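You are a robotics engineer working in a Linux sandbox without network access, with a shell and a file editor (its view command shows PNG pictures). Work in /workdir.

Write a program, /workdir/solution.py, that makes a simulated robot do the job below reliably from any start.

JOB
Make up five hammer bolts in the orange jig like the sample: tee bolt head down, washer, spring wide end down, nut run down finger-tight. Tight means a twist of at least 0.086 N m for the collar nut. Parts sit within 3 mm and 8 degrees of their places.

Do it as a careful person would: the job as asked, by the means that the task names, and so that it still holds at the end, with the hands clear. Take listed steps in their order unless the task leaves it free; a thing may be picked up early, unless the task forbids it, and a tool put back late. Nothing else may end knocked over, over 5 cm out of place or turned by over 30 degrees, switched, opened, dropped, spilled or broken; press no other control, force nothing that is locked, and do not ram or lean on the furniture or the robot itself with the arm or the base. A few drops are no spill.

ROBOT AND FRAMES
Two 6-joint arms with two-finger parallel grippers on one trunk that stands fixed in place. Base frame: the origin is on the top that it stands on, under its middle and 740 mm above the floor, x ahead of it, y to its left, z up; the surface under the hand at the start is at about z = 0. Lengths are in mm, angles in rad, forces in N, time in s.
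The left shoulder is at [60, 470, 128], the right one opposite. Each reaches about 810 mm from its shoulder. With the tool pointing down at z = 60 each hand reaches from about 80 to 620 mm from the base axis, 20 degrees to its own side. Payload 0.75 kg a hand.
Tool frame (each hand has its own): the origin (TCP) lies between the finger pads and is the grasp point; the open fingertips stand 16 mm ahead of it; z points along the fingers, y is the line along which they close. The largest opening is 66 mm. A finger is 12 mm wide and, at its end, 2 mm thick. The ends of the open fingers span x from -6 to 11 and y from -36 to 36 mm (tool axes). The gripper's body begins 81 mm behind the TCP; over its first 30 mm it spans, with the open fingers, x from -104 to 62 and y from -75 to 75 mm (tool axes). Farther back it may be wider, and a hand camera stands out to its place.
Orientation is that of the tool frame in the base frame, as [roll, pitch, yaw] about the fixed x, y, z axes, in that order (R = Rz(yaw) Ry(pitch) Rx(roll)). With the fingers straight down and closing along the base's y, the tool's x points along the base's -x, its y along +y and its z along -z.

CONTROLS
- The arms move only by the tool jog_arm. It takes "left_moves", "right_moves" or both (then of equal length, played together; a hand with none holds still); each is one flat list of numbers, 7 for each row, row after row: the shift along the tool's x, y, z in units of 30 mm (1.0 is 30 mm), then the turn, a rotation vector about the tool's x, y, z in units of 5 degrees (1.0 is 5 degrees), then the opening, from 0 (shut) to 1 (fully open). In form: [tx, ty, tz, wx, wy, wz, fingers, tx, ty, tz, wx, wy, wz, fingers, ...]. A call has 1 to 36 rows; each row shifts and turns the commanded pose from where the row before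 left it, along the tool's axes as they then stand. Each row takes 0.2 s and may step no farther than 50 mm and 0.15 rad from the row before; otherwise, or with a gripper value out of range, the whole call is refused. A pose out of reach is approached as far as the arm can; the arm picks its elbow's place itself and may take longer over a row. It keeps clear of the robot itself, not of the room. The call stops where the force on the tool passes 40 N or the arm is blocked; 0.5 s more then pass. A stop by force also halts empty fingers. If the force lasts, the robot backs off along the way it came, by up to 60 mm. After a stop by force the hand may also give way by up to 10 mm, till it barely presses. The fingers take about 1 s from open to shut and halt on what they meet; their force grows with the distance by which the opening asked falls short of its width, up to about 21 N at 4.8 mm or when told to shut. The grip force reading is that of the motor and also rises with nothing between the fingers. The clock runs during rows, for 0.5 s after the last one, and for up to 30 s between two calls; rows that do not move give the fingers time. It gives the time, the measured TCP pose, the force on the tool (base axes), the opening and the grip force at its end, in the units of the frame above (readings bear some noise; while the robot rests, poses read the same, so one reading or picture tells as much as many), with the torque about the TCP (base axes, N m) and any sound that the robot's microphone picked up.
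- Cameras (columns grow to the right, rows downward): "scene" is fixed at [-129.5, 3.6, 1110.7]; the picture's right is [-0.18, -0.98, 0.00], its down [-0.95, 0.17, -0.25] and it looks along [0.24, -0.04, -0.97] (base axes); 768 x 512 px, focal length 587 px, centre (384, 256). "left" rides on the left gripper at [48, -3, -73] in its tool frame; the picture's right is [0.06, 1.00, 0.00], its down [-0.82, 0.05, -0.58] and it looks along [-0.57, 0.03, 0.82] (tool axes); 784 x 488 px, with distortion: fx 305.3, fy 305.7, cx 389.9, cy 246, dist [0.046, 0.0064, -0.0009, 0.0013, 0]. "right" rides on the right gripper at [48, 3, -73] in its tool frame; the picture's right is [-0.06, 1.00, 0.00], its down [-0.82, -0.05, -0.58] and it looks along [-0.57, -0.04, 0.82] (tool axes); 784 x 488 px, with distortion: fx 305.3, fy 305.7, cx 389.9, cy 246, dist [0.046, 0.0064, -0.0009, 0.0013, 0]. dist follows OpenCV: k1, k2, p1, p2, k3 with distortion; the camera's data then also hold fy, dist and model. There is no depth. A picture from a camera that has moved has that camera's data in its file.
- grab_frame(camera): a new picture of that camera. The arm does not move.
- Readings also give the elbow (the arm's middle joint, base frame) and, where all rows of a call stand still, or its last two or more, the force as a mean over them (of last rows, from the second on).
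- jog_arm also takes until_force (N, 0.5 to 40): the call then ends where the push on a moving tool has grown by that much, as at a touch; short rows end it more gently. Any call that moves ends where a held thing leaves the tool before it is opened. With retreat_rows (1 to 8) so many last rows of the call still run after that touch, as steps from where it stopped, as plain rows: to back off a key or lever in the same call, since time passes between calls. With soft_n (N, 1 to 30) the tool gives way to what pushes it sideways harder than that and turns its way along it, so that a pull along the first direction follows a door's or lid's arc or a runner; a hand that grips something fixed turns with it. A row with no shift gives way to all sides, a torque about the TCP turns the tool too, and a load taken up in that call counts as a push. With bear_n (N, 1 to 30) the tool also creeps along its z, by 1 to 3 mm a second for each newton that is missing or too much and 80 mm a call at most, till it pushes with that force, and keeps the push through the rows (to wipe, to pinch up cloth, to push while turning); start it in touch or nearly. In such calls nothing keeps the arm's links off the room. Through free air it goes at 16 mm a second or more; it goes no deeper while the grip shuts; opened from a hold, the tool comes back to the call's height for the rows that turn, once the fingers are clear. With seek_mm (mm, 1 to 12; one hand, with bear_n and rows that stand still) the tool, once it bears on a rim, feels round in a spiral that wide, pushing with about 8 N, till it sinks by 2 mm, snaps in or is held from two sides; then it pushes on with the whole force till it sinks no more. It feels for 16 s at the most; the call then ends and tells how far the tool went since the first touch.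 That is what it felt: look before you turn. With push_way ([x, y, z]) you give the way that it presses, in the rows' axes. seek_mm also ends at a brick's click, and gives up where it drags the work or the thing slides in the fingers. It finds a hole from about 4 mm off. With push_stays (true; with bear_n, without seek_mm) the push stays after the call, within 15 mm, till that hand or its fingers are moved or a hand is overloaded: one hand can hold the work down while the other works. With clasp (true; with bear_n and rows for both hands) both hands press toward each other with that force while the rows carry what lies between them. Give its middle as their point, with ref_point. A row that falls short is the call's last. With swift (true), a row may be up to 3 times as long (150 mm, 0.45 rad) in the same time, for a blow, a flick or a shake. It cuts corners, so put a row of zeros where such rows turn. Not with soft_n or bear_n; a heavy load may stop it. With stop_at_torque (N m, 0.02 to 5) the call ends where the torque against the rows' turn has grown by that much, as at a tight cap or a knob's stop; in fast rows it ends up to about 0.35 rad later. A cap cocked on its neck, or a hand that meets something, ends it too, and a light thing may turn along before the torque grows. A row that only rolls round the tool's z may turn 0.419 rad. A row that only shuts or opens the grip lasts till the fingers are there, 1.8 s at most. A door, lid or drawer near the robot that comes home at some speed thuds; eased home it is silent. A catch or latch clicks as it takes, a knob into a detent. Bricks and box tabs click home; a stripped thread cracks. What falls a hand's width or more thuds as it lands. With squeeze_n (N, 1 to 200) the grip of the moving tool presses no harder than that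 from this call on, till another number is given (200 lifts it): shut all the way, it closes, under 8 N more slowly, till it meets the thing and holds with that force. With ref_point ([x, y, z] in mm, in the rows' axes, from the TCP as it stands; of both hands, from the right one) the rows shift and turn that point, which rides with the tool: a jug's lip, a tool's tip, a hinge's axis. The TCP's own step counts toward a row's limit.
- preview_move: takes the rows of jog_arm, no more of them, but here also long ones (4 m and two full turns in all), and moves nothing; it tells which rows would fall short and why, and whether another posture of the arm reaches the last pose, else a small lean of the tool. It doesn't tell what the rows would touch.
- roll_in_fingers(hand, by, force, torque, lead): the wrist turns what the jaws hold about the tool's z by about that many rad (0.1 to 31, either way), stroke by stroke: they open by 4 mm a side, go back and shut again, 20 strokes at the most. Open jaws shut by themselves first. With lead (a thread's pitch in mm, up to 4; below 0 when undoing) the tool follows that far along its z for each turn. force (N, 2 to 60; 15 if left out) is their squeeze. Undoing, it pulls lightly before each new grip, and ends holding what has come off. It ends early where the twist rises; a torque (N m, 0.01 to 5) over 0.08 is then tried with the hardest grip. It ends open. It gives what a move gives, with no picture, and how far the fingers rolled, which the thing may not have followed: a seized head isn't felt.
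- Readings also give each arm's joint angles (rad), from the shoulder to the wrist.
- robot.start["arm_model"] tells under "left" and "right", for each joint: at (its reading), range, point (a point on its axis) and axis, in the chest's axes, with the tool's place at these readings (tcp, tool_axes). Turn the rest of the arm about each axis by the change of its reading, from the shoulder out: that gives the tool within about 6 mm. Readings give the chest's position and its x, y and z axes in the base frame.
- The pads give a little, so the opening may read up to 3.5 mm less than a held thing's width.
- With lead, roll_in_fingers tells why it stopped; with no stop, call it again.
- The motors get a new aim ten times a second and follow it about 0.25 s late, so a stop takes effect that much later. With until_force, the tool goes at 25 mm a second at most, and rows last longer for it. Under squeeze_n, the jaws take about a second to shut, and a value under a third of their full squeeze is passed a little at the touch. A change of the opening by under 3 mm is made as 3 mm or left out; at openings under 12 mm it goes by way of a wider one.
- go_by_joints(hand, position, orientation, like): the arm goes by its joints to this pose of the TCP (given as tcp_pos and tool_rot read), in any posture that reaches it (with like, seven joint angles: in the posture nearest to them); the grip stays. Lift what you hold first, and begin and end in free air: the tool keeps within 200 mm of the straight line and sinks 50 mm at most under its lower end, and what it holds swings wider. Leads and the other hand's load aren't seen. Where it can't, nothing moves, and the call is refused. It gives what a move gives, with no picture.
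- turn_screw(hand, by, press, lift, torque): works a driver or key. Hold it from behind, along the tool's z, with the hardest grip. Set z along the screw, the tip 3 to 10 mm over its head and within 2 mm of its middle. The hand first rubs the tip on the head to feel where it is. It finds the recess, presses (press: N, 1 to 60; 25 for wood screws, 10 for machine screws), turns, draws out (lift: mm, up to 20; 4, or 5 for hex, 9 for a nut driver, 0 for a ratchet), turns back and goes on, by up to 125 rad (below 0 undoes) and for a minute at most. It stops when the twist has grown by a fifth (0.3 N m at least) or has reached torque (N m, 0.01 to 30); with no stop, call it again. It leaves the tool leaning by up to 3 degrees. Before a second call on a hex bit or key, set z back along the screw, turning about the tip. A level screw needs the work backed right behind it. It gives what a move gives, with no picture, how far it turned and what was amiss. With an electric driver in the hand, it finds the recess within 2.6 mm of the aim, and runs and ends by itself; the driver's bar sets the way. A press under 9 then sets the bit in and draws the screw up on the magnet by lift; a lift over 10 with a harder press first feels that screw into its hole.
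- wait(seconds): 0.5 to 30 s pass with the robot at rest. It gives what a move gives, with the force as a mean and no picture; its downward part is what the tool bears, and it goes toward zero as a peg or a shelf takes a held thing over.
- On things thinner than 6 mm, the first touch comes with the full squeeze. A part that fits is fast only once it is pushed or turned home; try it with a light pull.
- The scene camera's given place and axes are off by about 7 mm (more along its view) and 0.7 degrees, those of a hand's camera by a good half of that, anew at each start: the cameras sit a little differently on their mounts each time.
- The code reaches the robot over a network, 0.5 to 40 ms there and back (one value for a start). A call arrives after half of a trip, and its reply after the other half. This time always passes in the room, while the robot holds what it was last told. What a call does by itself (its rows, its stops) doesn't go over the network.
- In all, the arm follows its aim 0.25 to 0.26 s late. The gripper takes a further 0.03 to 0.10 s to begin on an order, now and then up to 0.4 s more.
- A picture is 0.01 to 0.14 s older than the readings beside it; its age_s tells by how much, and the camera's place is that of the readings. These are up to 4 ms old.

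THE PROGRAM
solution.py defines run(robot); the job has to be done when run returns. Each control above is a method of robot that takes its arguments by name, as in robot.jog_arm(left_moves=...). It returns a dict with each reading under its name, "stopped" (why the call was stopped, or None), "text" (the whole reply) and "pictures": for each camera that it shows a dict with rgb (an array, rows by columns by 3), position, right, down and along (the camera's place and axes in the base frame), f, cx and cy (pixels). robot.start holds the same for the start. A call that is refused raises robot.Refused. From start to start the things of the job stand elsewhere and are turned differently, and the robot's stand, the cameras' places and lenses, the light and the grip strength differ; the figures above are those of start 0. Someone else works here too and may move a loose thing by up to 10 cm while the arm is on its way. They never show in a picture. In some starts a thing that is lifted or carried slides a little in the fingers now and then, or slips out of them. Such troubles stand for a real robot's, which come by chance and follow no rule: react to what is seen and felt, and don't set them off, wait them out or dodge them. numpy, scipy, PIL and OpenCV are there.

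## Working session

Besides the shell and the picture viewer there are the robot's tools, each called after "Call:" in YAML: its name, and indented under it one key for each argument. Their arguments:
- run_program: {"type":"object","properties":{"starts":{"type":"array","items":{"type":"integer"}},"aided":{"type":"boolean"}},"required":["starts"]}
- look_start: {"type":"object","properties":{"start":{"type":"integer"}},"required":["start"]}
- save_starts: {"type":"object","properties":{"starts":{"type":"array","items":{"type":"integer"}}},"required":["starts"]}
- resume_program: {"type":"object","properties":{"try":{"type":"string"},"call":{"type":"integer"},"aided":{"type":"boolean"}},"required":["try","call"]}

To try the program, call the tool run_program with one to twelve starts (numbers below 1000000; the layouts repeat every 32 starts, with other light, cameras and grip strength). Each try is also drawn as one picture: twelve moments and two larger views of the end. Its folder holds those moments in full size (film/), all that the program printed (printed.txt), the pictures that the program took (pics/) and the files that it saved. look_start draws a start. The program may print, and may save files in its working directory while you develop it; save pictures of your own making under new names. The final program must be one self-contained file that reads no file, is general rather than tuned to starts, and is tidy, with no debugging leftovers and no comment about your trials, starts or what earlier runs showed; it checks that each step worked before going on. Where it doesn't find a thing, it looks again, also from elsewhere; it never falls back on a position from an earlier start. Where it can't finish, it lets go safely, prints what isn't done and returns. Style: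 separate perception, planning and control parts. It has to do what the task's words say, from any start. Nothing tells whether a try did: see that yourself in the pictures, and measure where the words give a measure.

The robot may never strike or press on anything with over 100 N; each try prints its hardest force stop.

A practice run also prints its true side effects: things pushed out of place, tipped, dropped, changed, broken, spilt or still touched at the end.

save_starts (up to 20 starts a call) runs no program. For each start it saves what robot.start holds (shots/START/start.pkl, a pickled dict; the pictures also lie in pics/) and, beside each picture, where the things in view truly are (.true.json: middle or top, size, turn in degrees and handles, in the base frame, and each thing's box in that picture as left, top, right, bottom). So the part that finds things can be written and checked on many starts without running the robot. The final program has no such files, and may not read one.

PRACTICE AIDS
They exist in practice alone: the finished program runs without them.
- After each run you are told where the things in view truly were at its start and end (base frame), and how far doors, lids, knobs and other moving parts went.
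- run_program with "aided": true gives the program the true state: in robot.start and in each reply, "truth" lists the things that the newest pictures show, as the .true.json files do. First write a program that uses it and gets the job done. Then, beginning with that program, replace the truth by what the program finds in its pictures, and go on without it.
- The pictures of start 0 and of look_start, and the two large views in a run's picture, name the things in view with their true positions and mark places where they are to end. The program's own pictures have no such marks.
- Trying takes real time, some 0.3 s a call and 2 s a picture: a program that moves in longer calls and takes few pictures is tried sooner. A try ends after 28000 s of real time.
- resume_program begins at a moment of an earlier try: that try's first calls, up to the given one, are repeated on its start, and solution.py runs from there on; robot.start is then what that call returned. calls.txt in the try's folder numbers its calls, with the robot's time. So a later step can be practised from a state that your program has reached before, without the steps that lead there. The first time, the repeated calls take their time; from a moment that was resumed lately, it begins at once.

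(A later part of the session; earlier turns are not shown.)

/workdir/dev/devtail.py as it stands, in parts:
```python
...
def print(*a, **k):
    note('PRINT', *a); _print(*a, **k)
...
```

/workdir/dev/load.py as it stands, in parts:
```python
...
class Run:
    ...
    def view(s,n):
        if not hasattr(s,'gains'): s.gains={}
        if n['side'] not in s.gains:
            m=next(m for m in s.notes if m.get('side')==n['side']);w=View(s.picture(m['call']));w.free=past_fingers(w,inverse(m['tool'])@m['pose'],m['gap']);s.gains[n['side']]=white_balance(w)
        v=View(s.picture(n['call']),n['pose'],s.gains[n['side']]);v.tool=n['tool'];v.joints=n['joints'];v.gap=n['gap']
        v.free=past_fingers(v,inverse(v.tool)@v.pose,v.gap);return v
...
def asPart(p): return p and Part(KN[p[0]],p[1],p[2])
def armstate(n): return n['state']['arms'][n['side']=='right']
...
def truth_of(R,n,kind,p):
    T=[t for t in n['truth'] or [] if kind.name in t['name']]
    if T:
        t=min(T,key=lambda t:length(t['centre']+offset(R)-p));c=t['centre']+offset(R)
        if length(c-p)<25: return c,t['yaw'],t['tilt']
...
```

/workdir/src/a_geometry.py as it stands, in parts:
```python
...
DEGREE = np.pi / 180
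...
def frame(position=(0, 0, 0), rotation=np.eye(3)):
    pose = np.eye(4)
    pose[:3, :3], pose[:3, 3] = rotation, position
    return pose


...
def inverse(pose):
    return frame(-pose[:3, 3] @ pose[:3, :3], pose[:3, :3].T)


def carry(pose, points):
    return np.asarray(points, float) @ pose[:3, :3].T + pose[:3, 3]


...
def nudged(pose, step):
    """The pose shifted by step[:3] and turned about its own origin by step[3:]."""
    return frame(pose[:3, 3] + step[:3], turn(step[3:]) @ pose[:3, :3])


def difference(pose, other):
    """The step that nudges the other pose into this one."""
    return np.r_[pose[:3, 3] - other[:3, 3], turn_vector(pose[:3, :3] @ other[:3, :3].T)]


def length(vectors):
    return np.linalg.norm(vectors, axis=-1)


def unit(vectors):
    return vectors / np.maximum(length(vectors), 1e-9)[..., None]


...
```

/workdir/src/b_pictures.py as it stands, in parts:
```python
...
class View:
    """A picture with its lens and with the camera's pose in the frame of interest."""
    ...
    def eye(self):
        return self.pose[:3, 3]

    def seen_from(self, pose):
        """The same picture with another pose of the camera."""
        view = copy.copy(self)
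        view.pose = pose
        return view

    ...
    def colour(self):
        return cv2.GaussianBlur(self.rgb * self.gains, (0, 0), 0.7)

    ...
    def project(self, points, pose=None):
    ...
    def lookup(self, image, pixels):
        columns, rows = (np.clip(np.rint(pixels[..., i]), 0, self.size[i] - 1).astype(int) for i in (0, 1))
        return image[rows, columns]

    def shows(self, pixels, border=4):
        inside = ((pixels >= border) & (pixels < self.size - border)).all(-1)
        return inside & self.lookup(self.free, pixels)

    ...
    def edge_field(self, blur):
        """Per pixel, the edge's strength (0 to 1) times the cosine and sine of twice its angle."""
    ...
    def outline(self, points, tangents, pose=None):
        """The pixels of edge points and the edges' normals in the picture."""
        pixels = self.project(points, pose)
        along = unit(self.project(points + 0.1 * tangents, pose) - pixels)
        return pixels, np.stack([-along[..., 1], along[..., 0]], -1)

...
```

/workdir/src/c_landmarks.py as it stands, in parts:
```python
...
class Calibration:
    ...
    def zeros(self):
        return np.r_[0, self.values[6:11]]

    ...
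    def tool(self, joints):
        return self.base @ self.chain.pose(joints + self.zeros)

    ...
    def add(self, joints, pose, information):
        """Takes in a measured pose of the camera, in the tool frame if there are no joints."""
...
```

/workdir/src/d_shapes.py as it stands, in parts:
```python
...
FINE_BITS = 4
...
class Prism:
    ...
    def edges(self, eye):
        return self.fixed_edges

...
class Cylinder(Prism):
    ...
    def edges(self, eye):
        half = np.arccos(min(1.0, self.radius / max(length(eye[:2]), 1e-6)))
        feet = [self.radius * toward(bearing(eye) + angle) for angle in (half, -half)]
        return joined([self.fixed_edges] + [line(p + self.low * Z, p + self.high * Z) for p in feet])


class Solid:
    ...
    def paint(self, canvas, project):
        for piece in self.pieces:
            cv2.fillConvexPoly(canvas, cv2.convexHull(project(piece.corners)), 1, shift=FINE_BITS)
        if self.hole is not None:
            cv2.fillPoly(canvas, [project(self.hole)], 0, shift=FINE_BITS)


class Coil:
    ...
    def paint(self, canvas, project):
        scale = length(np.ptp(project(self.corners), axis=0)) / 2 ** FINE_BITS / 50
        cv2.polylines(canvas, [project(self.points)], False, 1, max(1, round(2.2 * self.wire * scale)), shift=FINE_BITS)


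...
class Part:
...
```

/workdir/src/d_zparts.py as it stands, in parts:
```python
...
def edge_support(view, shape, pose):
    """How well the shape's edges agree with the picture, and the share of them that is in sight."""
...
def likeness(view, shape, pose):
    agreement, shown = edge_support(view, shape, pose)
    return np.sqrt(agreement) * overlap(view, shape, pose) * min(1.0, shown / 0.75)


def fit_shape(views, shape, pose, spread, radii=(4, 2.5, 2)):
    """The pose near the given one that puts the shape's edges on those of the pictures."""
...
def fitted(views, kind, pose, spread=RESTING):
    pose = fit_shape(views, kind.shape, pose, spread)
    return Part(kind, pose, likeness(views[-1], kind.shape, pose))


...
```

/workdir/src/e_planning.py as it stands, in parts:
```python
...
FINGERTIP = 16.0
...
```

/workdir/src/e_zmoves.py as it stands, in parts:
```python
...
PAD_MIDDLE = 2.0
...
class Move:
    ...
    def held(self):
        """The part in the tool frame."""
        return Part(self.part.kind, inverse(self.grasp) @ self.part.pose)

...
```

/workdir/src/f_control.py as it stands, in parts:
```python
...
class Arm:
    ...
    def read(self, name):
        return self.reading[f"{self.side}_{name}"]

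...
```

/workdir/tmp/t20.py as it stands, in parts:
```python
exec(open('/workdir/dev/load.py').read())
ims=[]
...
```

View /workdir/tmp/a.png

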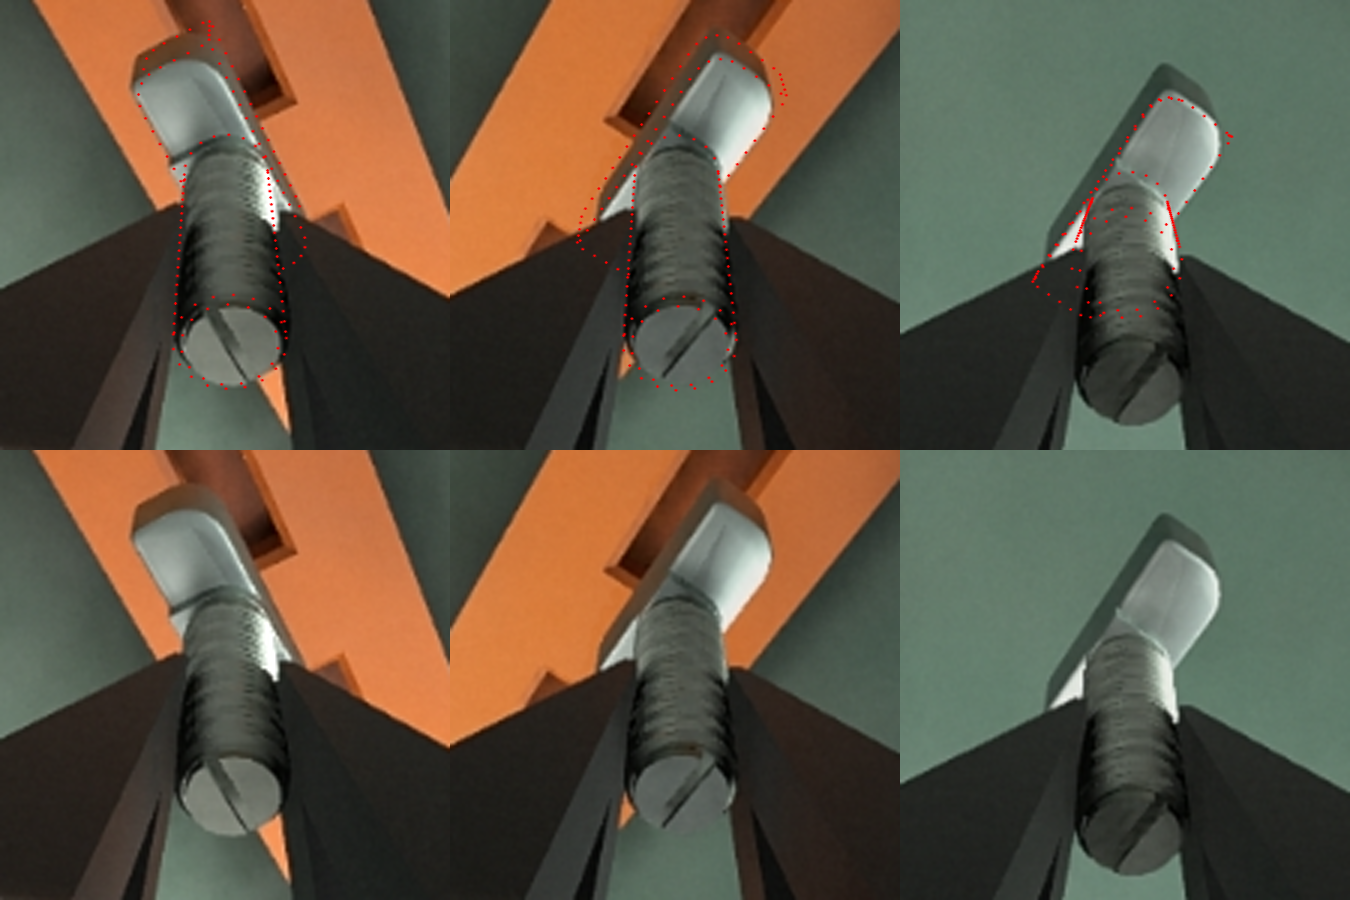

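```bash
cd /workdir && cat > tmp/t21.py <<'E'
exec(open('/workdir/dev/load.py').read())
G=(1.5,0.3,0.1,0.005,0.05,0.1)
for nm in sys.argv[1:]:
  R=Run(nm);prev=None
  for n in R.notes:
    h=asPart(armstate(n)['held'])
    if n['tag'] in('over','aside','pressed') and prev=='low':
        v=R.view(n);seat=inverse(v.tool)@v.pose;w=v.seen_from(seat);f=fitted([w],h.kind,h.pose,G)
        t=truth_of(R,n,h.kind,carry(v.tool,h.middle))
        d=difference(f.pose,h.pose)
        print(nm[4:],n['call'],n['tag'],h.kind.name,'prior',round(likeness(w,h.kind.shape,h.pose),2),'fit',round(f.score,2),round(edge_support(w,h.kind.shape,f.pose)[0],2),'mid',(f.middle-h.middle).round(1),'rot',(d[3:]/DEGREE).round(1),'true',t and ((carry(inverse(v.tool),t[0])-h.middle).round(1),t[2]))
    prev=n['tag']
E
python3 tmp/t21.py 014_start0 014_start1 014_start3 | sort -k4,4 -s; python3 - <<'E'
import json,glob
f=glob.glob('/workdir/shots/0/**/*scene*.true.json',recursive=True)[0]
d=json.load(open(f))
d=d if isinstance(d,list) else d.get('things',d)
seen=set()
for t in d:
    if t['name'] not in seen: seen.add(t['name']);print(t)
E
```

```text
start0 88 over bolt prior 0.3 fit 0.41 0.47 mid [-0.5  0.5  0. ] rot [-0.1 -0.   0.3] true (array([ 1.9,  0.9, -2.9]), 2)
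start0 115 over bolt prior 0.43 fit 0.44 0.48 mid [-0.4  0.1  0.1] rot [-0.1 -0.3  0.6] true (array([ 0.6, -0.5, -1.5]), 0)
start0 143 over bolt prior 0.36 fit 0.38 0.49 mid [-0.1  0.2  0. ] rot [-0.4 -0.8 -2.6] true (array([-0. , -0.5, -1.5]), 1)
start0 170 over bolt prior 0.49 fit 0.52 0.53 mid [-0.1 -0.   0. ] rot [ 0.  -0.2 -3.3] true (array([ 0.1, -0.2,  0.1]), 2)
start1 92 over bolt prior 0.46 fit 0.52 0.46 mid [-0.2  0.6  0. ] rot [-0.2  0.5  1.7] true (array([ 1.4,  0.3, -1.2]), 0)
start1 119 over bolt prior 0.45 fit 0.47 0.48 mid [-0.2  0.5  0. ] rot [ 0.1 -0.1 -0.9] true (array([ 1.2, -0.9, -0.9]), 1)
start1 150 over bolt prior 0.38 fit 0.44 0.46 mid [-0.1  0.4  0. ] rot [0.  0.1 0.2] true (array([-0.6, -0.4, -0.9]), 3)
start1 173 over bolt prior 0.49 fit 0.53 0.44 mid [0.  0.6 0.2] rot [ 0.2  0.8 -0.2] true (array([ 0.8, -0. , -0.9]), 0)
start1 202 aside bolt prior 0.4 fit 0.43 0.39 mid [-0.2  0.2  0.1] rot [ 0.7  0.9 -0.6] true (array([ 0.3, -1. ,  0.6]), 0)
start1 223 over bolt prior 0.5 fit 0.52 0.5 mid [-0.5  0.1  0. ] rot [-0.3 -0.3 -1.3] true (array([-0.2,  1.1, -0.7]), 1)
start3 92 over bolt prior 0.48 fit 0.51 0.52 mid [-0.1  0.2  0. ] rot [ 0.6  0.2 -0.6] true (array([ 0.8, -0.5, -1.3]), 1)
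start3 111 over bolt prior 0.41 fit 0.41 0.41 mid [-0.   0.3  0. ] rot [-0.1 -0.5  0. ] true (array([ 1.1, -0.9, -0.8]), 2)
start3 134 over bolt prior 0.4 fit 0.4 0.4 mid [-0.3  0.3  0. ] rot [ 0.5  0.2 -0.5] true (array([ 0.8, -0.8, -1.3]), 2)
start3 157 over bolt prior 0.37 fit 0.4 0.39 mid [-0.6  0.3  0. ] rot [0.4 0.3 1. ] true (array([ 0.9, -0.8, -1.3]), 0)
start3 182 over bolt prior 0.36 fit 0.39 0.38 mid [-0.2  0.3  0. ] rot [0.4 0.7 1.5] true (array([ 1.1, -0.5, -1.3]), 0)
start3 208 over bolt prior 0.5 fit 0.5 0.41 mid [0.1 0.5 0.1] rot [ 0.1  0.1 -0.7] true (array([ 1.4,  0.5, -0.9]), 0)
start3 238 aside bolt prior 0.36 fit 0.36 0.38 mid [-0.1  0.3 -0. ] rot [ 0.2  0.3 -0.7] true (array([ 0.4, -0.6,  0.5]), 0)
start3 259 over bolt prior 0.36 fit 0.43 0.42 mid [-0.1 -0.6  0. ] rot [-0.8  1.   3.6] true (array([ 2.1,  0.1, -1.6]), 1)
start1 775 over nut prior 0.3 fit 0.32 0.66 mid [-0.3  0.1  0.1] rot [ 0.1 -2.3 -0.6] true None
start1 621 over spring prior 0.31 fit 0.31 0.43 mid [-0.1  0.   0. ] rot [ 0.1  0.2 -0.7] true (array([ 0.2,  0.3, -1. ]), 1)
start1 637 over spring prior 0.37 fit 0.37 0.57 mid [-0.  -0.  -0.2] rot [-0.2  0.5 -1.7] true (array([ 1.4,  1. , -1.4]), 2)
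start1 694 over spring prior 0.34 fit 0.36 0.47 mid [-0.3  0.1  0.1] rot [-0.2  1.3  7.4] true (array([ 0.2, -0.1, -0.8]), 1)
start3 432 over spring prior 0.36 fit 0.35 0.52 mid [0.2 0.  0.1] rot [ 0.2 -0.5  0.8] true (array([ 1.3,  1. , -1.1]), 2)
start3 465 over spring prior 0.37 fit 0.37 0.56 mid [ 0.  -0.1 -0. ] rot [-0.  -0.6  1.2] true (array([ 1.2,  0.4, -1.7]), 2)
start3 488 over spring prior 0.32 fit 0.33 0.45 mid [-0.2 -0.1 -0. ] rot [-0.2  1.2 -1.9] true (array([ 0.8,  0.3, -0.9]), 3)
start3 536 aside spring prior 0.5 fit 0.55 0.65 mid [ 0.  -0.2 -0. ] rot [-0.   0.3  0.9] true (array([ 1.4,  0.5, -1. ]), 0)
start3 594 over spring prior 0.33 fit 0.35 0.59 mid [-0.3  0.1  0. ] rot [-0.2 -1.5 -4.1] true (array([ 0.1, -0.8, -0.8]), 2)
start3 614 over spring prior 0.45 fit 0.44 0.61 mid [ 0.1 -0.   0. ] rot [ 0.3 -0.3  9.7] true (array([ 0.6, -0.6, -0.5]), 1)
start1 250 over washer prior 0.64 fit 0.71 0.83 mid [-0.3  0.3  0.1] rot [-0.   0.5 -1.3] true (array([ 1. , -0.3, -0. ]), 1)
start1 268 over washer prior 0.66 fit 0.7 0.79 mid [0.2 0.2 0.1] rot [0.  1.3 7.9] true (array([ 0.9, -0.7,  0.6]), 1)
start1 302 over washer prior 0.65 fit 0.69 0.81 mid [-0.2  0.1  0. ] rot [ 0.  -0.2  3.5] true (array([ 0.3, -0.4, -0.3]), 0)
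start1 327 over washer prior 0.64 fit 0.66 0.77 mid [-0.1  0.1  0. ] rot [-0.1  0.1  3.1] true (array([-0.1,  0.2,  0.2]), 0)
start1 359 over washer prior 0.6 fit 0.62 0.79 mid [-0.2  0.1  0. ] rot [0.1 0.9 2.6] true (array([ 1.1, -0.2, -0.1]), 1)
start1 397 over washer prior 0.65 fit 0.66 0.8 mid [-0.2  0.1  0. ] rot [0.1 1.  3.5] true (array([ 0.1, -0.5, -0.4]), 0)
start1 433 over washer prior 0.64 fit 0.66 0.83 mid [0.5 0.1 0. ] rot [0.  1.3 4. ] true (array([ 1. ,  0.1, -0.8]), 1)
start1 481 over washer prior 0.63 fit 0.72 0.87 mid [-0.4  0.2  0.2] rot [ 0.   2.5 -1.5] true (array([0.2, 0.2, 0.5]), 1)
start1 542 over washer prior 0.56 fit 0.65 0.81 mid [0.3 0.1 0. ] rot [0.1 4.9 2.6] true (array([ 1.1,  0.4, -0.2]), 1)
start3 283 over washer prior 0.66 fit 0.69 0.77 mid [-0.1  0.1  0.1] rot [-0.1  1.1 -2.1] true (array([ 0.6, -0.4,  0.6]), 0)
start3 302 over washer prior 0.66 fit 0.68 0.75 mid [-0.1  0.1  0. ] rot [-0.2  0.7 -2.2] true (array([0.7, 0. , 0.3]), 1)
start3 331 over washer prior 0.67 fit 0.69 0.74 mid [0.  0.2 0.1] rot [-0.1  0.9 -6. ] true (array([ 1.1,  0. , -0.1]), 0)
start3 358 over washer prior 0.6 fit 0.69 0.84 mid [-0.2  0.2  0.1] rot [-0.   2.1  0.3] true (array([0.2, 0.3, 0.2]), 0)
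start3 396 aside washer prior 0.75 fit 0.77 0.72 mid [0.1 0.2 0. ] rot [-0.1  1.  -4.8] true (array([-0.2, -0.4,  1.2]), 1)
start3 414 over washer prior 0.64 fit 0.68 0.81 mid [-0.1 -0.5 -0. ] rot [-0.  -0.1  0.1] true (array([ 1.1,  0.6, -0.8]), 0)
{'name': 'tee bolt', 'centre': [91.0, 261.0, 26.0], 'size': [34.0, 12.0, 52.0], 'yaw': -32.0, 'tilt': 0, 'foot_top_z': [0.0, 52.0], 'box': [225, 303, 240, 322]}
{'name': 'wide washer', 'centre': [350.0, 345.0, 20.0], 'size': [36.0, 36.0, 4.0], 'yaw': -90.0, 'tilt': 0, 'foot_top_z': [18.0, 22.0], 'box': [166, 181, 185, 199]}
{'name': 'cone spring', 'centre': [172.0, -239.0, 12.0], 'size': [32.0, 32.0, 24.0], 'yaw': -70.0, 'tilt': 0, 'foot_top_z': [0.0, 24.0], 'box': [475, 219, 491, 236]}
{'name': 'collar nut', 'centre': [381.0, -179.0, 7.0], 'size': [26.0, 26.0, 13.0], 'yaw': 128.0, 'tilt': 0, 'foot_top_z': [0.0, 13.0], 'box': [426, 130, 439, 143]}
```

```bash
cd /workdir && cat > tmp/t22.py <<'E'
exec(open('/workdir/dev/load.py').read())
GRIPPED=(1.5,0.3,0.1,0.005,0.04,0.1)
def find_held(view, camera, held):
    view, shape = view.seen_from(camera), held.kind.shape
    pivot = frame([PAD_MIDDLE, 0, FINGERTIP - held.kind.bite])
    points, tangents = shape.edges(carry(inverse(held.pose), view.eye))
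    slides = [z * Z for z in np.arange(-4, 14, 1.5)] + [x * X for x in (-6, -4, -2, 2, 4, 6)]
    slips = []
    for slide, swivel in itertools.product(slides, np.arange(-4, 5) * 6 * DEGREE):
        pose = nudged(pivot, np.r_[slide, swivel * Y]) @ inverse(pivot) @ held.pose
        pixels, normals = view.outline(carry(pose, points), tangents @ pose[:3, :3].T)
        agreement = view.agreement(pixels, normals, 1.5) - 0.1
        slips.append(((agreement * view.shows(pixels)).mean() - 0.05 * abs(swivel), pose))
    slips.sort(key=lambda slip: -slip[0])
    found = []
    for pose in [held.pose] + [pose for _, pose in slips[:4]]:
        pose = fit_shape([view], shape, pose, GRIPPED)
        found.append(Part(held.kind, pose, edge_support(view, shape, pose)[0]))
    still, slid = found[0], max(found, key=lambda part: part.score)
    return (slid if slid.score > 1.15 * still.score else still),still.score,slid.score
for nm in sys.argv[2:]:
  R=Run(nm);prev=None
  for n in R.notes:
    h=asPart(armstate(n)['held'])
    if n['tag'] in('over','aside','pressed') and prev=='low' and h.kind.name==sys.argv[1]:
        v=R.view(n);seat=inverse(v.tool)@v.pose
        pivot = frame([PAD_MIDDLE, 0, FINGERTIP - h.kind.bite])
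        out=[]
        for sl in ([0,0,0,0,0,0],[0,0,2.5,0,0,0],[0,0,6,0,0,0],[3,0,0,0,0,0],[0,0,0,0,.2,0]):
            p=Part(h.kind,inverse(nudged(pivot,np.array(sl,float))@inverse(pivot))@h.pose)
            f,a,b=find_held(v,seat,p)
            d=difference(f.pose,h.pose)
            out.append(f'{a:.2f}/{b:.2f} {d[0]:4.1f} {d[2]:4.1f} {d[4]/DEGREE:3.0f}')
        print(nm[9:],n['call'],' | '.join(out))
    prev=n['tag']
E
for k in bolt washer spring nut; do python3 tmp/t22.py $k 014_start0 014_start1 014_start3; echo; done
```

```text
0 88 0.47/0.49 -0.5  0.0  -0 | 0.39/0.49 -0.8  1.0   0 | 0.28/0.49 -0.6  0.5   0 | 0.47/0.47 -2.3  0.0  -1 | 0.07/0.46 -2.6 -3.8  -4
0 115 0.48/0.48 -0.5  0.1  -0 | 0.35/0.47 -0.4 -0.4  -0 | 0.27/0.48 -0.6  0.5  -0 | 0.40/0.50 -2.7  3.5  -0 | 0.12/0.45 -4.6 10.8  -6
0 143 0.49/0.52 -0.5  0.0  -1 | 0.42/0.51 -0.4 -0.5  -1 | 0.38/0.52 -0.4 -1.0  -1 | 0.40/0.57 -3.7  6.5  -0 | 0.11/0.50 -2.1 -0.9 -11
0 170 0.52/0.55 -0.2  0.0  -0 | 0.43/0.50 -0.1 -0.5  -0 | 0.25/0.55 -0.4  0.5  -0 | 0.44/0.59 -3.6  3.5  -1 | 0.31/0.54 -0.4  0.5  -0
1 92 0.46/0.47  0.0  0.0   1 | 0.38/0.49  0.2 -0.5   0 | 0.28/0.47 -0.1  0.5   1 | 0.34/0.48 -0.1  0.0   0 | 0.04/0.45  0.3 -1.0   0
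1 119 0.48/0.48 -0.2  0.0  -0 | 0.39/0.48 -0.1 -0.5  -0 | 0.31/0.50 -0.0 -0.9  -1 | 0.35/0.56 -3.1  3.5  -0 | 0.08/0.47 -4.0  7.9  -5
1 150 0.46/0.46 -0.1  0.0   0 | 0.39/0.47  0.1 -0.5  -0 | 0.28/0.45 -0.2  0.5   0 | 0.34/0.45 -3.1  3.5   0 | 0.03/0.43  0.4 -0.9   1
1 173 0.44/0.44  0.4  0.1   1 | 0.35/0.44  0.4 -0.4   0 | 0.22/0.44  0.3  0.5   1 | 0.25/0.42  0.0  0.0   1 | 0.31/0.44  0.4  0.4   1
1 202 0.39/0.39  0.2  0.1   1 | 0.32/0.38  0.3 -0.4   1 | 0.24/0.39  0.1  0.6   1 | 0.24/0.35 -2.5  8.0   2 | 0.13/0.45 -8.4 11.7 -12
1 223 0.50/0.50 -0.7  0.0  -0 | 0.43/0.47 -0.0 -2.5  -0 | 0.31/0.46  3.6  0.3   6 | 0.47/0.55  2.5  3.5   7 | 0.37/0.52 -7.4 10.2 -11
3 92 0.52/0.55  0.0  0.0   0 | 0.42/0.53 -0.2  1.0   1 | 0.33/0.55 -0.5  2.0   1 | 0.30/0.51 -0.0  0.0   0 | 0.27/0.53 -0.1  0.5   1
3 111 0.41/0.48 -4.8  9.2  -7 | 0.37/0.47 -4.4  8.3  -6 | 0.28/0.47 -3.9  4.8  -6 | 0.45/0.50 -2.7  0.0  -1 | 0.02/0.47 -4.2  7.8  -6
3 134 0.40/0.45 -0.2  0.0   0 | 0.33/0.48 -4.6  5.3  -7 | 0.36/0.47 -4.0  3.4  -6 | 0.30/0.48 -2.7  3.5   0 | 0.14/0.45 -3.9  7.8  -5
3 157 0.39/0.46 -5.0  6.3  -6 | 0.39/0.47 -4.6  5.3  -6 | 0.32/0.47 -4.6  4.8  -7 | 0.36/0.50 -2.9  3.5   0 | 0.18/0.42 -4.1  6.3  -5
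3 182 0.38/0.47 -4.5  6.2  -6 | 0.33/0.48 -4.1  6.7  -5 | 0.27/0.47 -4.1  4.7  -6 | 0.29/0.42 -2.3  3.5   1 | 0.13/0.46 -4.2  6.2  -6
3 208 0.41/0.42  0.2  0.1   0 | 0.34/0.41  0.2 -0.4  -0 | 0.22/0.42  0.2 -0.9  -1 | 0.21/0.42 -0.1  0.0  -0 | 0.24/0.42  0.3 -1.0  -1
3 238 0.38/0.38 -0.0 -0.0   0 | 0.33/0.39  0.2 -0.5   0 | 0.25/0.43 -4.1  5.7  -6 | 0.29/0.37  0.1  0.0   1 | 0.21/0.37 -0.2  0.5   0
3 259 0.42/0.42  0.3  0.0   1 | 0.39/0.42  1.1 -2.5   1 | 0.31/0.42  0.2  0.5   1 | 0.26/0.43  0.3  0.0   2 | 0.08/0.43  0.7 -1.0   1

1 250 0.83/0.83 -0.3  0.1   0 | 0.50/0.85 -0.9  1.0  -1 | 0.33/0.84 -0.8  0.5   2 | 0.51/0.81 -0.4  0.0   1 | 0.47/0.83 -0.6  0.5  -0
1 268 0.79/0.85  0.3  0.0   1 | 0.39/0.86 -0.3  1.0   1 | 0.36/0.88 -0.9  2.0  -0 | 0.18/0.77 -2.8  4.7  -2 | 0.48/0.83 -0.0  0.6   0
1 302 0.81/0.83 -0.2  0.0  -0 | 0.41/0.82 -0.8  1.0  -0 | 0.31/0.83 -0.5  0.5  -1 | 0.19/0.86 -2.7  4.3  -6 | 0.48/0.82 -0.5  0.5  -0
1 327 0.76/0.84 -0.1  0.0   0 | 0.46/0.85 -0.6  1.0  -0 | 0.29/0.79 -0.4  0.5  -0 | 0.20/0.88 -2.7  4.2  -6 | 0.49/0.82 -0.4  0.5  -0
1 359 0.79/0.84 -0.2  0.0   1 | 0.51/0.86 -0.7  1.0  -0 | 0.35/0.84 -0.5  0.5   1 | 0.23/0.80 -0.5  0.3   3 | 0.59/0.84 -0.6  0.6   0
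1 397 0.80/0.85 -0.1  0.0   1 | 0.51/0.85 -0.6  1.0  -0 | 0.37/0.85 -0.4  0.5   1 | 0.24/0.81 -0.5  0.3   3 | 0.54/0.84 -0.4  0.5   1
1 433 0.83/0.88  0.5  0.0   1 | 0.46/0.86  0.0  1.0  -0 | 0.20/0.85  0.3  0.5   1 | 0.17/0.80  0.6  0.0   1 | 0.67/0.88 -0.5  1.9  -1
1 481 0.87/0.88 -0.3  0.1   3 | 0.40/0.86  0.0 -0.3   3 | 0.17/0.88 -0.5  0.6   2 | 0.21/0.86 -2.3  3.4  -0 | 0.36/0.88 -0.5  0.6   2
1 542 0.82/0.82  0.4  0.0   5 | 0.47/0.84  0.1  1.0  -0 | 0.43/0.83  0.5  0.4   0 | 0.01/0.82  0.9 -0.4   1 | 0.42/0.83 -0.4  1.9  -2
3 283 0.75/0.78 -0.1  0.1   1 | 0.45/0.79 -0.7  1.0  -0 | 0.31/0.81 -1.2  2.0  -1 | 0.35/0.80 -2.6  4.3  -6 | 0.45/0.77 -0.4  0.5   0
3 302 0.74/0.80 -0.1  0.0   1 | 0.58/0.80 -0.6  1.0   0 | 0.31/0.81 -0.5  0.5   2 | 0.56/0.81 -2.8  4.7  -5 | 0.46/0.80 -0.3  0.5   1
3 331 0.73/0.75  0.1  0.1   1 | 0.58/0.76 -0.5  1.0  -0 | 0.31/0.78 -1.0  2.0  -1 | 0.17/0.79 -2.6  4.7  -5 | 0.44/0.73 -0.2  0.5  -0
3 358 0.84/0.85 -0.2  0.1   2 | 0.69/0.87 -0.7  1.1   1 | 0.20/0.85 -0.5  0.6   2 | 0.20/0.87 -2.1  3.4  -1 | 0.33/0.85 -0.4  0.6   2
3 396 0.71/0.73  0.1  0.0   1 | 0.60/0.73 -0.5  1.0   1 | 0.31/0.74 -1.1  2.0  -0 | 0.25/0.72 -3.1  5.0  -3 | 0.40/0.73 -0.2  0.5   0
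3 414 0.81/0.85 -0.1 -0.0  -0 | 0.72/0.87 -0.7  1.0  -1 | 0.39/0.85 -0.4  0.5  -1 | 0.59/0.84 -0.4  0.0   2 | 0.72/0.83 -0.5  0.5  -1

1 621 0.43/0.60 -3.1 -3.5 -25 | 0.50/0.62 -2.1 -4.2 -25 | 0.44/0.57 -4.3 -6.5 -24 | 0.47/0.59 -4.5 -0.4 -13 | 0.50/0.57 -2.0 -0.3 -13
1 637 0.57/0.67 -2.9 -3.3 -19 | 0.56/0.62  0.0 -2.3  -0 | 0.47/0.66 -0.9 -4.3 -13 | 0.49/0.64 -4.4 -2.6 -25 | 0.57/0.66 -2.6 -3.3 -18
1 694 0.47/0.57 -4.0 -0.3 -14 | 0.51/0.58 -2.9 -0.8 -25 | 0.48/0.53  0.1 -6.0  -0 | 0.51/0.56 -2.8  0.0   0 | 0.55/0.57 -2.0 -0.2 -13
3 432 0.52/0.62 -4.1 -4.8 -23 | 0.51/0.62 -3.0 -7.1 -24 | 0.45/0.65 -1.2 -7.2 -18 | 0.46/0.59 -7.1  2.9 -25 | 0.53/0.61 -1.9 -0.3 -12
3 465 0.57/0.63 -0.1 -0.0  -1 | 0.52/0.61 -1.7  2.4 -13 | 0.50/0.61 -1.1  1.9 -13 | 0.47/0.57 -4.6  8.6 -11 | 0.57/0.63 -2.0 -0.2 -13
3 488 0.45/0.54 -7.6 -0.9 -25 | 0.46/0.61 -1.8 -6.8 -18 | 0.52/0.61 -1.1 -10.4 -24 | 0.46/0.57 -6.3 -3.2 -24 | 0.53/0.54 -1.6 -0.3 -12
3 536 0.65/0.67  0.1  0.0   0 | 0.49/0.70  2.0 -2.6   0 | 0.34/0.67  3.8 -5.8   0 | 0.45/0.63  0.4 -0.8  -4 | 0.53/0.67  0.5 -0.8   1
3 594 0.59/0.64 -0.6  0.0  -1 | 0.60/0.65  0.0 -2.5  -1 | 0.52/0.64 -5.0 -6.1 -25 | 0.60/0.66 -3.3  0.0  -2 | 0.55/0.65 -9.3 -0.6 -23
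3 614 0.61/0.61  0.0 -0.0  -0 | 0.58/0.62  0.2 -2.5  -0 | 0.53/0.63 -0.5 -1.0 -11 | 0.49/0.62 -0.6 -0.8 -11 | 0.58/0.59 -1.9 -0.2 -12

1 775 0.66/0.66 -0.6  0.1  -2 | 0.52/0.67 -0.3 -0.4  -2 | 0.14/0.65 -0.8  0.5  -2 | 0.13/0.61 -2.7  4.3  -1 | 0.58/0.65 -1.0 -0.6  -8
```

```bash
cd /workdir && cat > tmp/t23.py <<'E'
exec(open('/workdir/dev/load.py').read())
GRIPPED=(1.5,0.3,0.1,0.005,0.04,0.03)
class Imprint:
    """The edges that a part shows in one picture, set back onto its shape."""

    def __init__(self, view, part):
        shape = part.kind.shape
        view = view.seen_from(inverse(part.pose) @ view.pose)
        canvas = np.zeros(view.free.shape, np.uint8)
        shape.paint(canvas, lambda points: np.int32(view.project(points) * 2 ** FINE_BITS))
        ridges = cv2.Canny(np.uint8(view.colour.clip(0, 255)), 25, 50, L2gradient=True) > 0
        pixels = np.argwhere(ridges & view.free & (cv2.dilate(canvas, np.ones((5, 5))) > 0))[:, ::-1]
        doubled = view.lookup(view.edge_field(0.6), pixels)
        pixels, doubled = (a[length(doubled) > 0.45][::2] for a in (pixels, doubled))
        known = shape.edges(view.eye)[0]
        depths = length(known - view.eye)[length(pixels[:, None] - view.project(known)).argmin(1)]
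        self.points = view.eye + unit(view.rays(pixels)) * depths[:, None]
        angles = np.arctan2(doubled[:, 1], doubled[:, 0]) / 2
        self.tangents = np.c_[-np.sin(angles), np.cos(angles)] @ view.pose[:3, :2].T

    def edges(self, eye):
        return self.points, self.tangents

def rays(self, pixels):
    flat = (np.array(pixels, float).reshape(-1, 1, 2) - self.centre) / self.focal
    flat = cv2.undistortPoints(flat, np.eye(3), self.distortion).reshape(-1, 2)
    return np.c_[flat, np.ones(len(flat))] @ self.pose[:3, :3].T
View.rays=rays
def support(view, shape, pose, blur):
    points, tangents = shape.edges(None)
    pixels, normals = view.outline(carry(pose, points), tangents @ pose[:3, :3].T)
    shown = view.shows(pixels)
    return view.agreement(pixels, normals, blur)[shown].sum() / max(shown.sum(), 0.7 * len(shown), 1)
def find_held(view, held, shape):
    pivot = frame([PAD_MIDDLE, 0, FINGERTIP - held.kind.bite])
    slides = [z * Z for z in np.arange(-4, 14, 1.0)] + [x * X for x in (-6, -4.5, -3, 3, 4.5, 6)]
    slips = [nudged(pivot, np.r_[slide, swivel * Y]) @ inverse(pivot) @ held.pose
             for slide, swivel in itertools.product(slides, np.arange(-5, 6) * 5 * DEGREE)]
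    slips.sort(key=lambda pose: -support(view, shape, pose, 1.5))
    found = []
    for pose in [held.pose] + slips[:4]:
        pose = fit_shape([view], shape, pose, GRIPPED)
        found.append(Part(held.kind, pose, support(view, shape, pose, 0.6)))
    still, slid = found[0], max(found, key=lambda part: part.score)
    return (slid if slid.score > 1.12 * still.score else still),still.score,slid.score
for nm in sys.argv[2:]:
  R=Run(nm);prev=None
  for n in R.notes:
    h=asPart(armstate(n)['held'])
    if n['tag'] in('over','aside','pressed') and prev['tag']=='low' and h.kind.name==sys.argv[1]:
        v0=R.view(prev);p0=min((asPart(p) for p in prev['state']['loose']),key=lambda p:length(p.middle-v0.tool[:3,3]))
        p0=fitted([v0],p0.kind,p0.pose);im=Imprint(v0,p0)
        v=R.view(n);v=v.seen_from(inverse(v.tool)@v.pose)
        pivot = frame([PAD_MIDDLE, 0, FINGERTIP - h.kind.bite])
        out=[]
        for sl in ([0,0,0,0,0,0],[0,0,2.5,0,0,0],[0,0,6,0,0,0],[3,0,0,0,0,0],[0,0,0,0,.2,0]):
            p=Part(h.kind,inverse(nudged(pivot,np.array(sl,float))@inverse(pivot))@h.pose)
            f,a,b=find_held(v,p,im)
            d=difference(f.pose,h.pose)
            out.append(f'{a:.2f}/{b:.2f} {d[0]:4.1f} {d[2]:4.1f} {d[4]/DEGREE:3.0f}')
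        print(nm[9:],n['call'],len(im.points),' | '.join(out))
    prev=n
E
for k in bolt spring nut; do python3 tmp/t23.py $k 014_start1 014_start3; echo; done;python3 tmp/t23.py washer 014_start3
```

```text
1 92 480 0.49/0.49 -0.0  0.0   0 | 0.33/0.49  0.3 -1.3  -0 | 0.17/0.49 -0.0  0.0   0 | 0.15/0.49 -0.0  0.0   0 | 0.02/0.50 -0.1  0.0   0
1 119 639 0.57/0.57 -0.3  0.1  -0 | 0.41/0.56 -0.4  0.6  -0 | 0.30/0.57 -0.4  1.0   0 | 0.27/0.57 -0.3  0.1  -0 | 0.16/0.56 -0.3  0.1  -0
1 150 502 0.49/0.50 -0.1 -0.0  -0 | 0.36/0.50  0.4 -1.4  -0 | 0.19/0.50 -0.4  0.9   0 | 0.18/0.49 -0.1 -0.0  -0 | 0.15/0.50 -0.4  0.7   0
1 173 745 0.60/0.60 -0.0 -0.0  -0 | 0.45/0.60 -0.0  0.3   0 | 0.39/0.60 -0.0 -0.0  -0 | 0.17/0.60 -0.0 -0.0  -0 | 0.20/0.60 -0.0 -0.5  -1
1 202 547 0.46/0.46  0.1  0.1   0 | 0.39/0.47  0.1 -0.4   0 | 0.20/0.46  0.1  0.1   0 | 0.26/0.46  0.1  0.1   0 | 0.10/0.44 -0.3  0.0  -0
1 223 415 0.58/0.58 -0.3  0.1  -0 | 0.43/0.59 -0.2 -0.4  -0 | 0.36/0.58 -0.3  0.1  -0 | 0.34/0.58 -0.3  0.1  -0 | 0.31/0.59 -0.3  0.0  -0
3 92 459 0.50/0.50 -0.4 -0.0  -0 | 0.44/0.51 -0.5  0.4  -0 | 0.24/0.50 -0.6  0.9  -0 | 0.21/0.50 -0.4 -0.0  -0 | 0.22/0.51 -0.7  0.9  -0
3 111 602 0.51/0.51 -0.1  0.1  -0 | 0.38/0.51 -0.2  0.6  -0 | 0.26/0.51 -0.1  0.1  -0 | 0.27/0.51 -0.1  0.1  -0 | 0.09/0.51 -0.1  0.1  -1
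3 134 571 0.53/0.53 -0.4  0.0  -0 | 0.46/0.53 -0.2 -0.5  -0 | 0.39/0.53 -0.4  0.0  -0 | 0.29/0.53 -0.4  0.0  -0 | 0.14/0.53 -0.4  0.0  -0
3 157 510 0.53/0.53 -0.4  0.0  -0 | 0.42/0.54 -0.5  0.5   0 | 0.38/0.53 -0.4  0.0  -0 | 0.29/0.53 -0.4  0.0  -0 | 0.13/0.53 -0.4 -0.0  -0
3 182 484 0.53/0.53 -0.0  0.0   0 | 0.40/0.53 -0.1  0.5   0 | 0.30/0.53 -0.0  0.0   0 | 0.20/0.53 -0.0  0.0   0 | 0.16/0.53  0.0 -1.0  -1
3 208 672 0.53/0.53  0.1  0.1  -0 | 0.40/0.53  0.0  0.5   0 | 0.38/0.53 -0.0  0.9   1 | 0.22/0.53  0.1  0.1  -0 | 0.18/0.52  0.0  0.3   0
3 238 460 0.43/0.43 -0.0  0.0   0 | 0.35/0.43  0.1 -0.5  -0 | 0.13/0.43  0.3 -0.9  -0 | 0.13/0.43 -0.0  0.0   0 | 0.08/0.44  0.3 -1.1  -0
3 259 410 0.48/0.48 -0.8 -0.0  -0 | 0.45/0.48 -0.1 -2.4  -0 | 0.36/0.48 -0.8 -0.0  -0 | 0.32/0.48 -0.8 -0.0  -0 | 0.10/0.48  3.5 -0.0   5

1 621 1014 0.66/0.66 -0.1 -0.1   0 | 0.53/0.66 -0.1 -0.3   0 | 0.39/0.66 -0.1 -0.1   0 | 0.45/0.66 -0.1 -0.1   0 | 0.56/0.66 -0.1 -0.1   0
1 637 971 0.68/0.68 -0.1 -0.1  -0 | 0.58/0.64 -0.4 -2.1  -1 | 0.47/0.63 -0.5 -4.4 -15 | 0.52/0.68 -0.1 -0.1  -0 | 0.63/0.68 -1.8 -0.6 -12
1 694 1131 0.69/0.69  0.1 -0.1   0 | 0.50/0.70  0.2 -0.3   0 | 0.41/0.69  0.1 -0.1   0 | 0.46/0.69  0.1 -0.1   0 | 0.61/0.70  0.1 -0.1   0
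3 432 965 0.58/0.63 -0.2  0.1   0 | 0.54/0.62 -3.5 -6.8 -26 | 0.48/0.63  0.1 -1.0   0 | 0.51/0.62 -7.0  3.0 -24 | 0.58/0.61 -2.1 -0.1 -12
3 465 1093 0.69/0.69 -0.3  0.0  -0 | 0.55/0.68 -0.3 -0.2  -0 | 0.46/0.69 -0.3  0.0  -0 | 0.48/0.69 -0.3  0.0  -0 | 0.61/0.68 -1.9  0.1 -11
3 488 1059 0.61/0.61 -0.2  0.2   0 | 0.56/0.61  0.1 -2.5  -0 | 0.45/0.61 -0.2  0.2   0 | 0.45/0.61 -0.2  0.2   0 | 0.60/0.61 -1.6 -0.1 -11
3 536 492 0.65/0.66  0.0  0.0  -0 | 0.59/0.66  0.2 -2.4  -0 | 0.41/0.66 -0.2  1.1   0 | 0.45/0.65  0.0  0.0  -0 | 0.54/0.64  0.2  0.3   2
3 594 1033 0.74/0.74 -0.1 -0.2  -0 | 0.64/0.73 -0.2 -0.4  -0 | 0.51/0.74 -0.1 -0.2  -0 | 0.57/0.74 -0.1 -0.2  -0 | 0.65/0.73 -0.2 -0.5  -1
3 614 1062 0.71/0.71 -0.1  0.1   0 | 0.63/0.71 -0.1 -0.1   0 | 0.49/0.71 -0.1  0.1   0 | 0.53/0.71 -0.1  0.1   0 | 0.63/0.67 -2.1 -0.1 -12

1 775 419 0.75/0.75 -0.1  0.1  -0 | 0.61/0.75 -0.3  0.4  -0 | 0.10/0.75 -0.2  0.2  -0 | 0.23/0.75 -0.3  0.4  -0 | 0.72/0.75  0.0 -0.4  -1

3 283 290 0.83/0.83  0.1 -0.0  -0 | 0.79/0.82  1.5 -2.2   3 | 0.19/0.83  0.1 -0.0  -0 | 0.60/0.83  0.1 -0.0  -0 | 0.77/0.83  0.3 -0.1  -3
3 302 311 0.85/0.85 -0.1 -0.1  -0 | 0.83/0.85  1.2 -2.2   3 | 0.23/0.85 -0.1 -0.1  -0 | 0.48/0.85 -0.1 -0.1  -0 | 0.81/0.85  0.1 -0.1  -2
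3 331 305 0.81/0.81  0.0  0.0  -0 | 0.78/0.81  1.5 -2.3   3 | 0.14/0.81 -0.5  0.9  -2 | 0.31/0.81  0.0  0.0  -0 | 0.78/0.81  0.4 -0.1  -3
3 358 334 0.85/0.86  0.1  0.0  -0 | 0.79/0.86  1.3 -2.3   4 | 0.22/0.86 -0.4  0.9  -1 | 0.22/0.85  0.1  0.0  -0 | 0.48/0.86 -0.4  0.9  -1
3 396 289 0.83/0.84  0.3 -0.1   0 | 0.83/0.84  1.6 -2.2   3 | 0.18/0.83  0.3 -0.1   0 | 0.59/0.83  0.4 -0.3   0 | 0.77/0.84  0.5 -0.1  -3
3 414 337 0.87/0.87  0.0 -0.1  -0 | 0.82/0.86  1.2 -2.2   2 | 0.30/0.87  0.5 -0.9   1 | 0.28/0.87  0.0 -0.1  -0 | 0.86/0.86  0.0 -0.1  -1
```

```bash
cd /workdir && sed -i 's/^GRIPPED=.*/GRIPPED=(1.5,0.3,1.0,0.005,0.04,0.03)/' tmp/t23.py && python3 tmp/t23.py bolt 014_start3;  python3 tmp/t23.py spring 014_start3; python3 tmp/t23.py washer 014_start3 014_start1;python3 tmp/t23.py nut 014_start1
```

```text
3 92 459 0.49/0.50 -0.3 -0.3  -1 | 0.49/0.49 -0.4 -0.2  -0 | 0.22/0.50 -0.4 -0.1  -0 | 0.22/0.50 -0.7  0.8  -0 | 0.24/0.50 -0.4 -0.4  -1
3 111 602 0.51/0.51 -0.4  1.1  -0 | 0.39/0.51 -0.4  1.1  -0 | 0.26/0.51 -0.4  1.1  -0 | 0.27/0.51 -0.4  1.1  -0 | 0.09/0.51 -0.4  1.0  -0
3 134 571 0.53/0.53 -0.4  0.3   0 | 0.47/0.53  0.1 -0.5   2 | 0.40/0.53 -0.4  0.3   0 | 0.29/0.53 -0.4  0.3   0 | 0.13/0.53 -0.4  0.2  -0
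3 157 510 0.53/0.53 -0.5  0.3   0 | 0.45/0.53 -0.4  0.2   0 | 0.38/0.53 -0.5  0.3   0 | 0.30/0.53 -0.6  0.8   0 | 0.13/0.53 -0.4  0.1  -0
3 182 484 0.54/0.54 -0.1  0.5   0 | 0.40/0.53 -0.1  0.5   0 | 0.31/0.54 -0.1  0.5   0 | 0.22/0.54 -0.1  0.5   0 | 0.17/0.53 -0.1  0.5   0
3 208 672 0.53/0.53  0.1  0.3   0 | 0.40/0.53  0.2  0.1   0 | 0.38/0.53  0.2  0.2   0 | 0.22/0.53  0.1  0.3   0 | 0.18/0.53 -0.0  0.4  -0
3 238 460 0.44/0.44 -0.2  0.4   0 | 0.37/0.44 -0.1  0.2   0 | 0.13/0.44  0.3 -0.9  -0 | 0.13/0.44 -0.2  0.4   0 | 0.07/0.43 -0.2  0.4   0
3 259 410 0.48/0.48 -0.7 -0.3  -1 | 0.48/0.48 -0.9  0.9   1 | 0.35/0.48 -0.7 -0.4  -1 | 0.30/0.48 -0.7 -0.3  -1 | 0.10/0.47 -0.8 -0.4  -1
3 432 965 0.59/0.63 -0.4  0.5   0 | 0.56/0.62 -0.9 -1.0  -1 | 0.49/0.63 -0.1 -0.6  -0 | 0.52/0.63 -7.3  3.7 -24 | 0.58/0.62 -2.3  0.2 -12
3 465 1093 0.68/0.68 -0.3 -0.1  -0 | 0.56/0.68 -0.5  0.2  -1 | 0.46/0.68 -0.3 -0.1  -0 | 0.50/0.68 -0.3 -0.1  -0 | 0.61/0.68 -2.2  0.7 -11
3 488 1059 0.62/0.62 -0.4  0.8   0 | 0.56/0.61 -0.0 -2.2  -0 | 0.47/0.62 -0.4  0.8   0 | 0.47/0.62 -0.4  0.8   0 | 0.60/0.61 -1.7  0.1 -11
3 536 492 0.64/0.65 -0.2  0.6  -0 | 0.59/0.65  0.1 -2.2  -0 | 0.45/0.65 -0.3  1.4   0 | 0.46/0.64 -0.2  0.6  -0 | 0.54/0.65 -0.3  0.6  -1
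3 594 1033 0.74/0.74 -0.0 -0.3  -0 | 0.64/0.73 -0.3 -0.2  -1 | 0.52/0.74 -0.0 -0.3  -0 | 0.57/0.74 -0.0 -0.3  -0 | 0.64/0.73 -0.5 -0.0  -1
3 614 1062 0.71/0.71 -0.2  0.1   0 | 0.63/0.71 -0.3  0.3   0 | 0.50/0.71 -0.2  0.1   0 | 0.53/0.71 -0.2  0.1   0 | 0.63/0.69 -2.2  0.1 -12
3 283 290 0.83/0.83  0.1 -0.1  -0 | 0.81/0.83  0.1 -0.1  -0 | 0.19/0.83  0.1 -0.1  -0 | 0.57/0.83  0.1 -0.1  -0 | 0.77/0.83  0.6 -0.5  -2
3 302 311 0.85/0.85  0.3 -0.7   1 | 0.84/0.85  0.3 -0.6   1 | 0.23/0.85  0.3 -0.7   1 | 0.47/0.85  0.3 -0.7   1 | 0.82/0.85  0.3 -0.4  -2
3 331 305 0.81/0.81 -0.1  0.3  -1 | 0.81/0.81 -0.1  0.3  -1 | 0.11/0.81 -0.2  0.4  -1 | 0.35/0.81 -0.8  1.4  -2 | 0.76/0.81  0.5 -0.2  -3
3 358 334 0.85/0.86 -0.0  0.3  -0 | 0.78/0.85 -0.4  0.4   2 | 0.22/0.86 -0.0  0.4  -0 | 0.22/0.86 -0.3  0.8  -1 | 0.53/0.85 -0.0  0.3  -0
3 396 289 0.83/0.83  0.5 -0.4   1 | 0.83/0.84  0.5 -0.4   1 | 0.51/0.83  0.5 -0.4   1 | 0.57/0.83  0.5 -0.4   1 | 0.78/0.85  0.7 -0.4  -2
3 414 337 0.87/0.87  0.3 -0.5   0 | 0.86/0.87  0.3 -0.7   1 | 0.42/0.87  0.3 -0.5   0 | 0.27/0.87  0.3 -0.5   0 | 0.84/0.87  0.1 -0.1  -1
1 250 332 0.90/0.90 -0.1  0.0  -0 | 0.90/0.90 -0.2  0.1  -0 | 0.19/0.91 -0.2  0.1  -0 | 0.67/0.91 -0.6  0.8  -1 | 0.83/0.89  0.4 -0.4  -2
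1 268 341 0.91/0.91  0.3 -0.0   0 | 0.91/0.91  0.3 -0.0   0 | 0.10/0.91  0.3 -0.0   0 | 0.29/0.91  0.3 -0.0   0 | 0.87/0.91  0.5 -0.1  -2
1 302 342 0.87/0.87 -0.2  0.3  -0 | 0.86/0.87 -0.1  0.1  -0 | 0.21/0.87 -0.2  0.3  -0 | 0.63/0.87 -0.2  0.3  -0 | 0.86/0.86  0.3 -0.1  -3
1 327 346 0.84/0.85 -0.0  0.1  -0 | 0.86/0.86 -0.4  0.6  -1 | 0.13/0.84  0.4 -0.2  -2 | 0.38/0.86  0.0  0.4  -3 | 0.85/0.85  0.3  0.0  -3
1 359 300 0.88/0.88 -0.1 -0.1   0 | 0.88/0.88 -0.1 -0.1   0 | 0.20/0.88 -0.1 -0.1   0 | 0.45/0.88 -0.1 -0.0   0 | 0.88/0.88 -0.1 -0.0  -1
1 397 301 0.87/0.87  0.2 -0.4   1 | 0.87/0.87  0.1 -0.3   1 | 0.23/0.87  0.1 -0.4   1 | 0.65/0.87  0.2 -0.4   1 | 0.86/0.87  0.2 -0.4   0
1 433 313 0.88/0.88  0.7 -0.1   0 | 0.82/0.88  0.8 -0.7   3 | 0.03/0.88  0.6  0.0   0 | 0.47/0.88  0.7 -0.1   0 | 0.88/0.88  0.5  0.1   0
1 481 384 0.88/0.88  0.1  0.2  -0 | 0.73/0.88  0.1  0.2  -0 | 0.25/0.88  0.1  0.2  -0 | 0.23/0.88  0.1  0.2  -0 | 0.59/0.88  0.1  0.2  -0
1 542 391 0.68/0.69  0.6 -0.0  -0 | 0.38/0.69  0.6 -0.1  -0 | 0.21/0.69  0.7 -0.1  -0 | 0.13/0.68  0.6 -0.0  -1 | 0.59/0.69  0.7 -0.1  -0
1 775 419 0.75/0.75 -0.3  0.3  -0 | 0.50/0.75 -0.3  0.3  -0 | 0.16/0.75 -0.3  0.3  -0 | 0.26/0.75 -0.3  0.3  -0 | 0.74/0.75 -0.3  0.3  -1
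```

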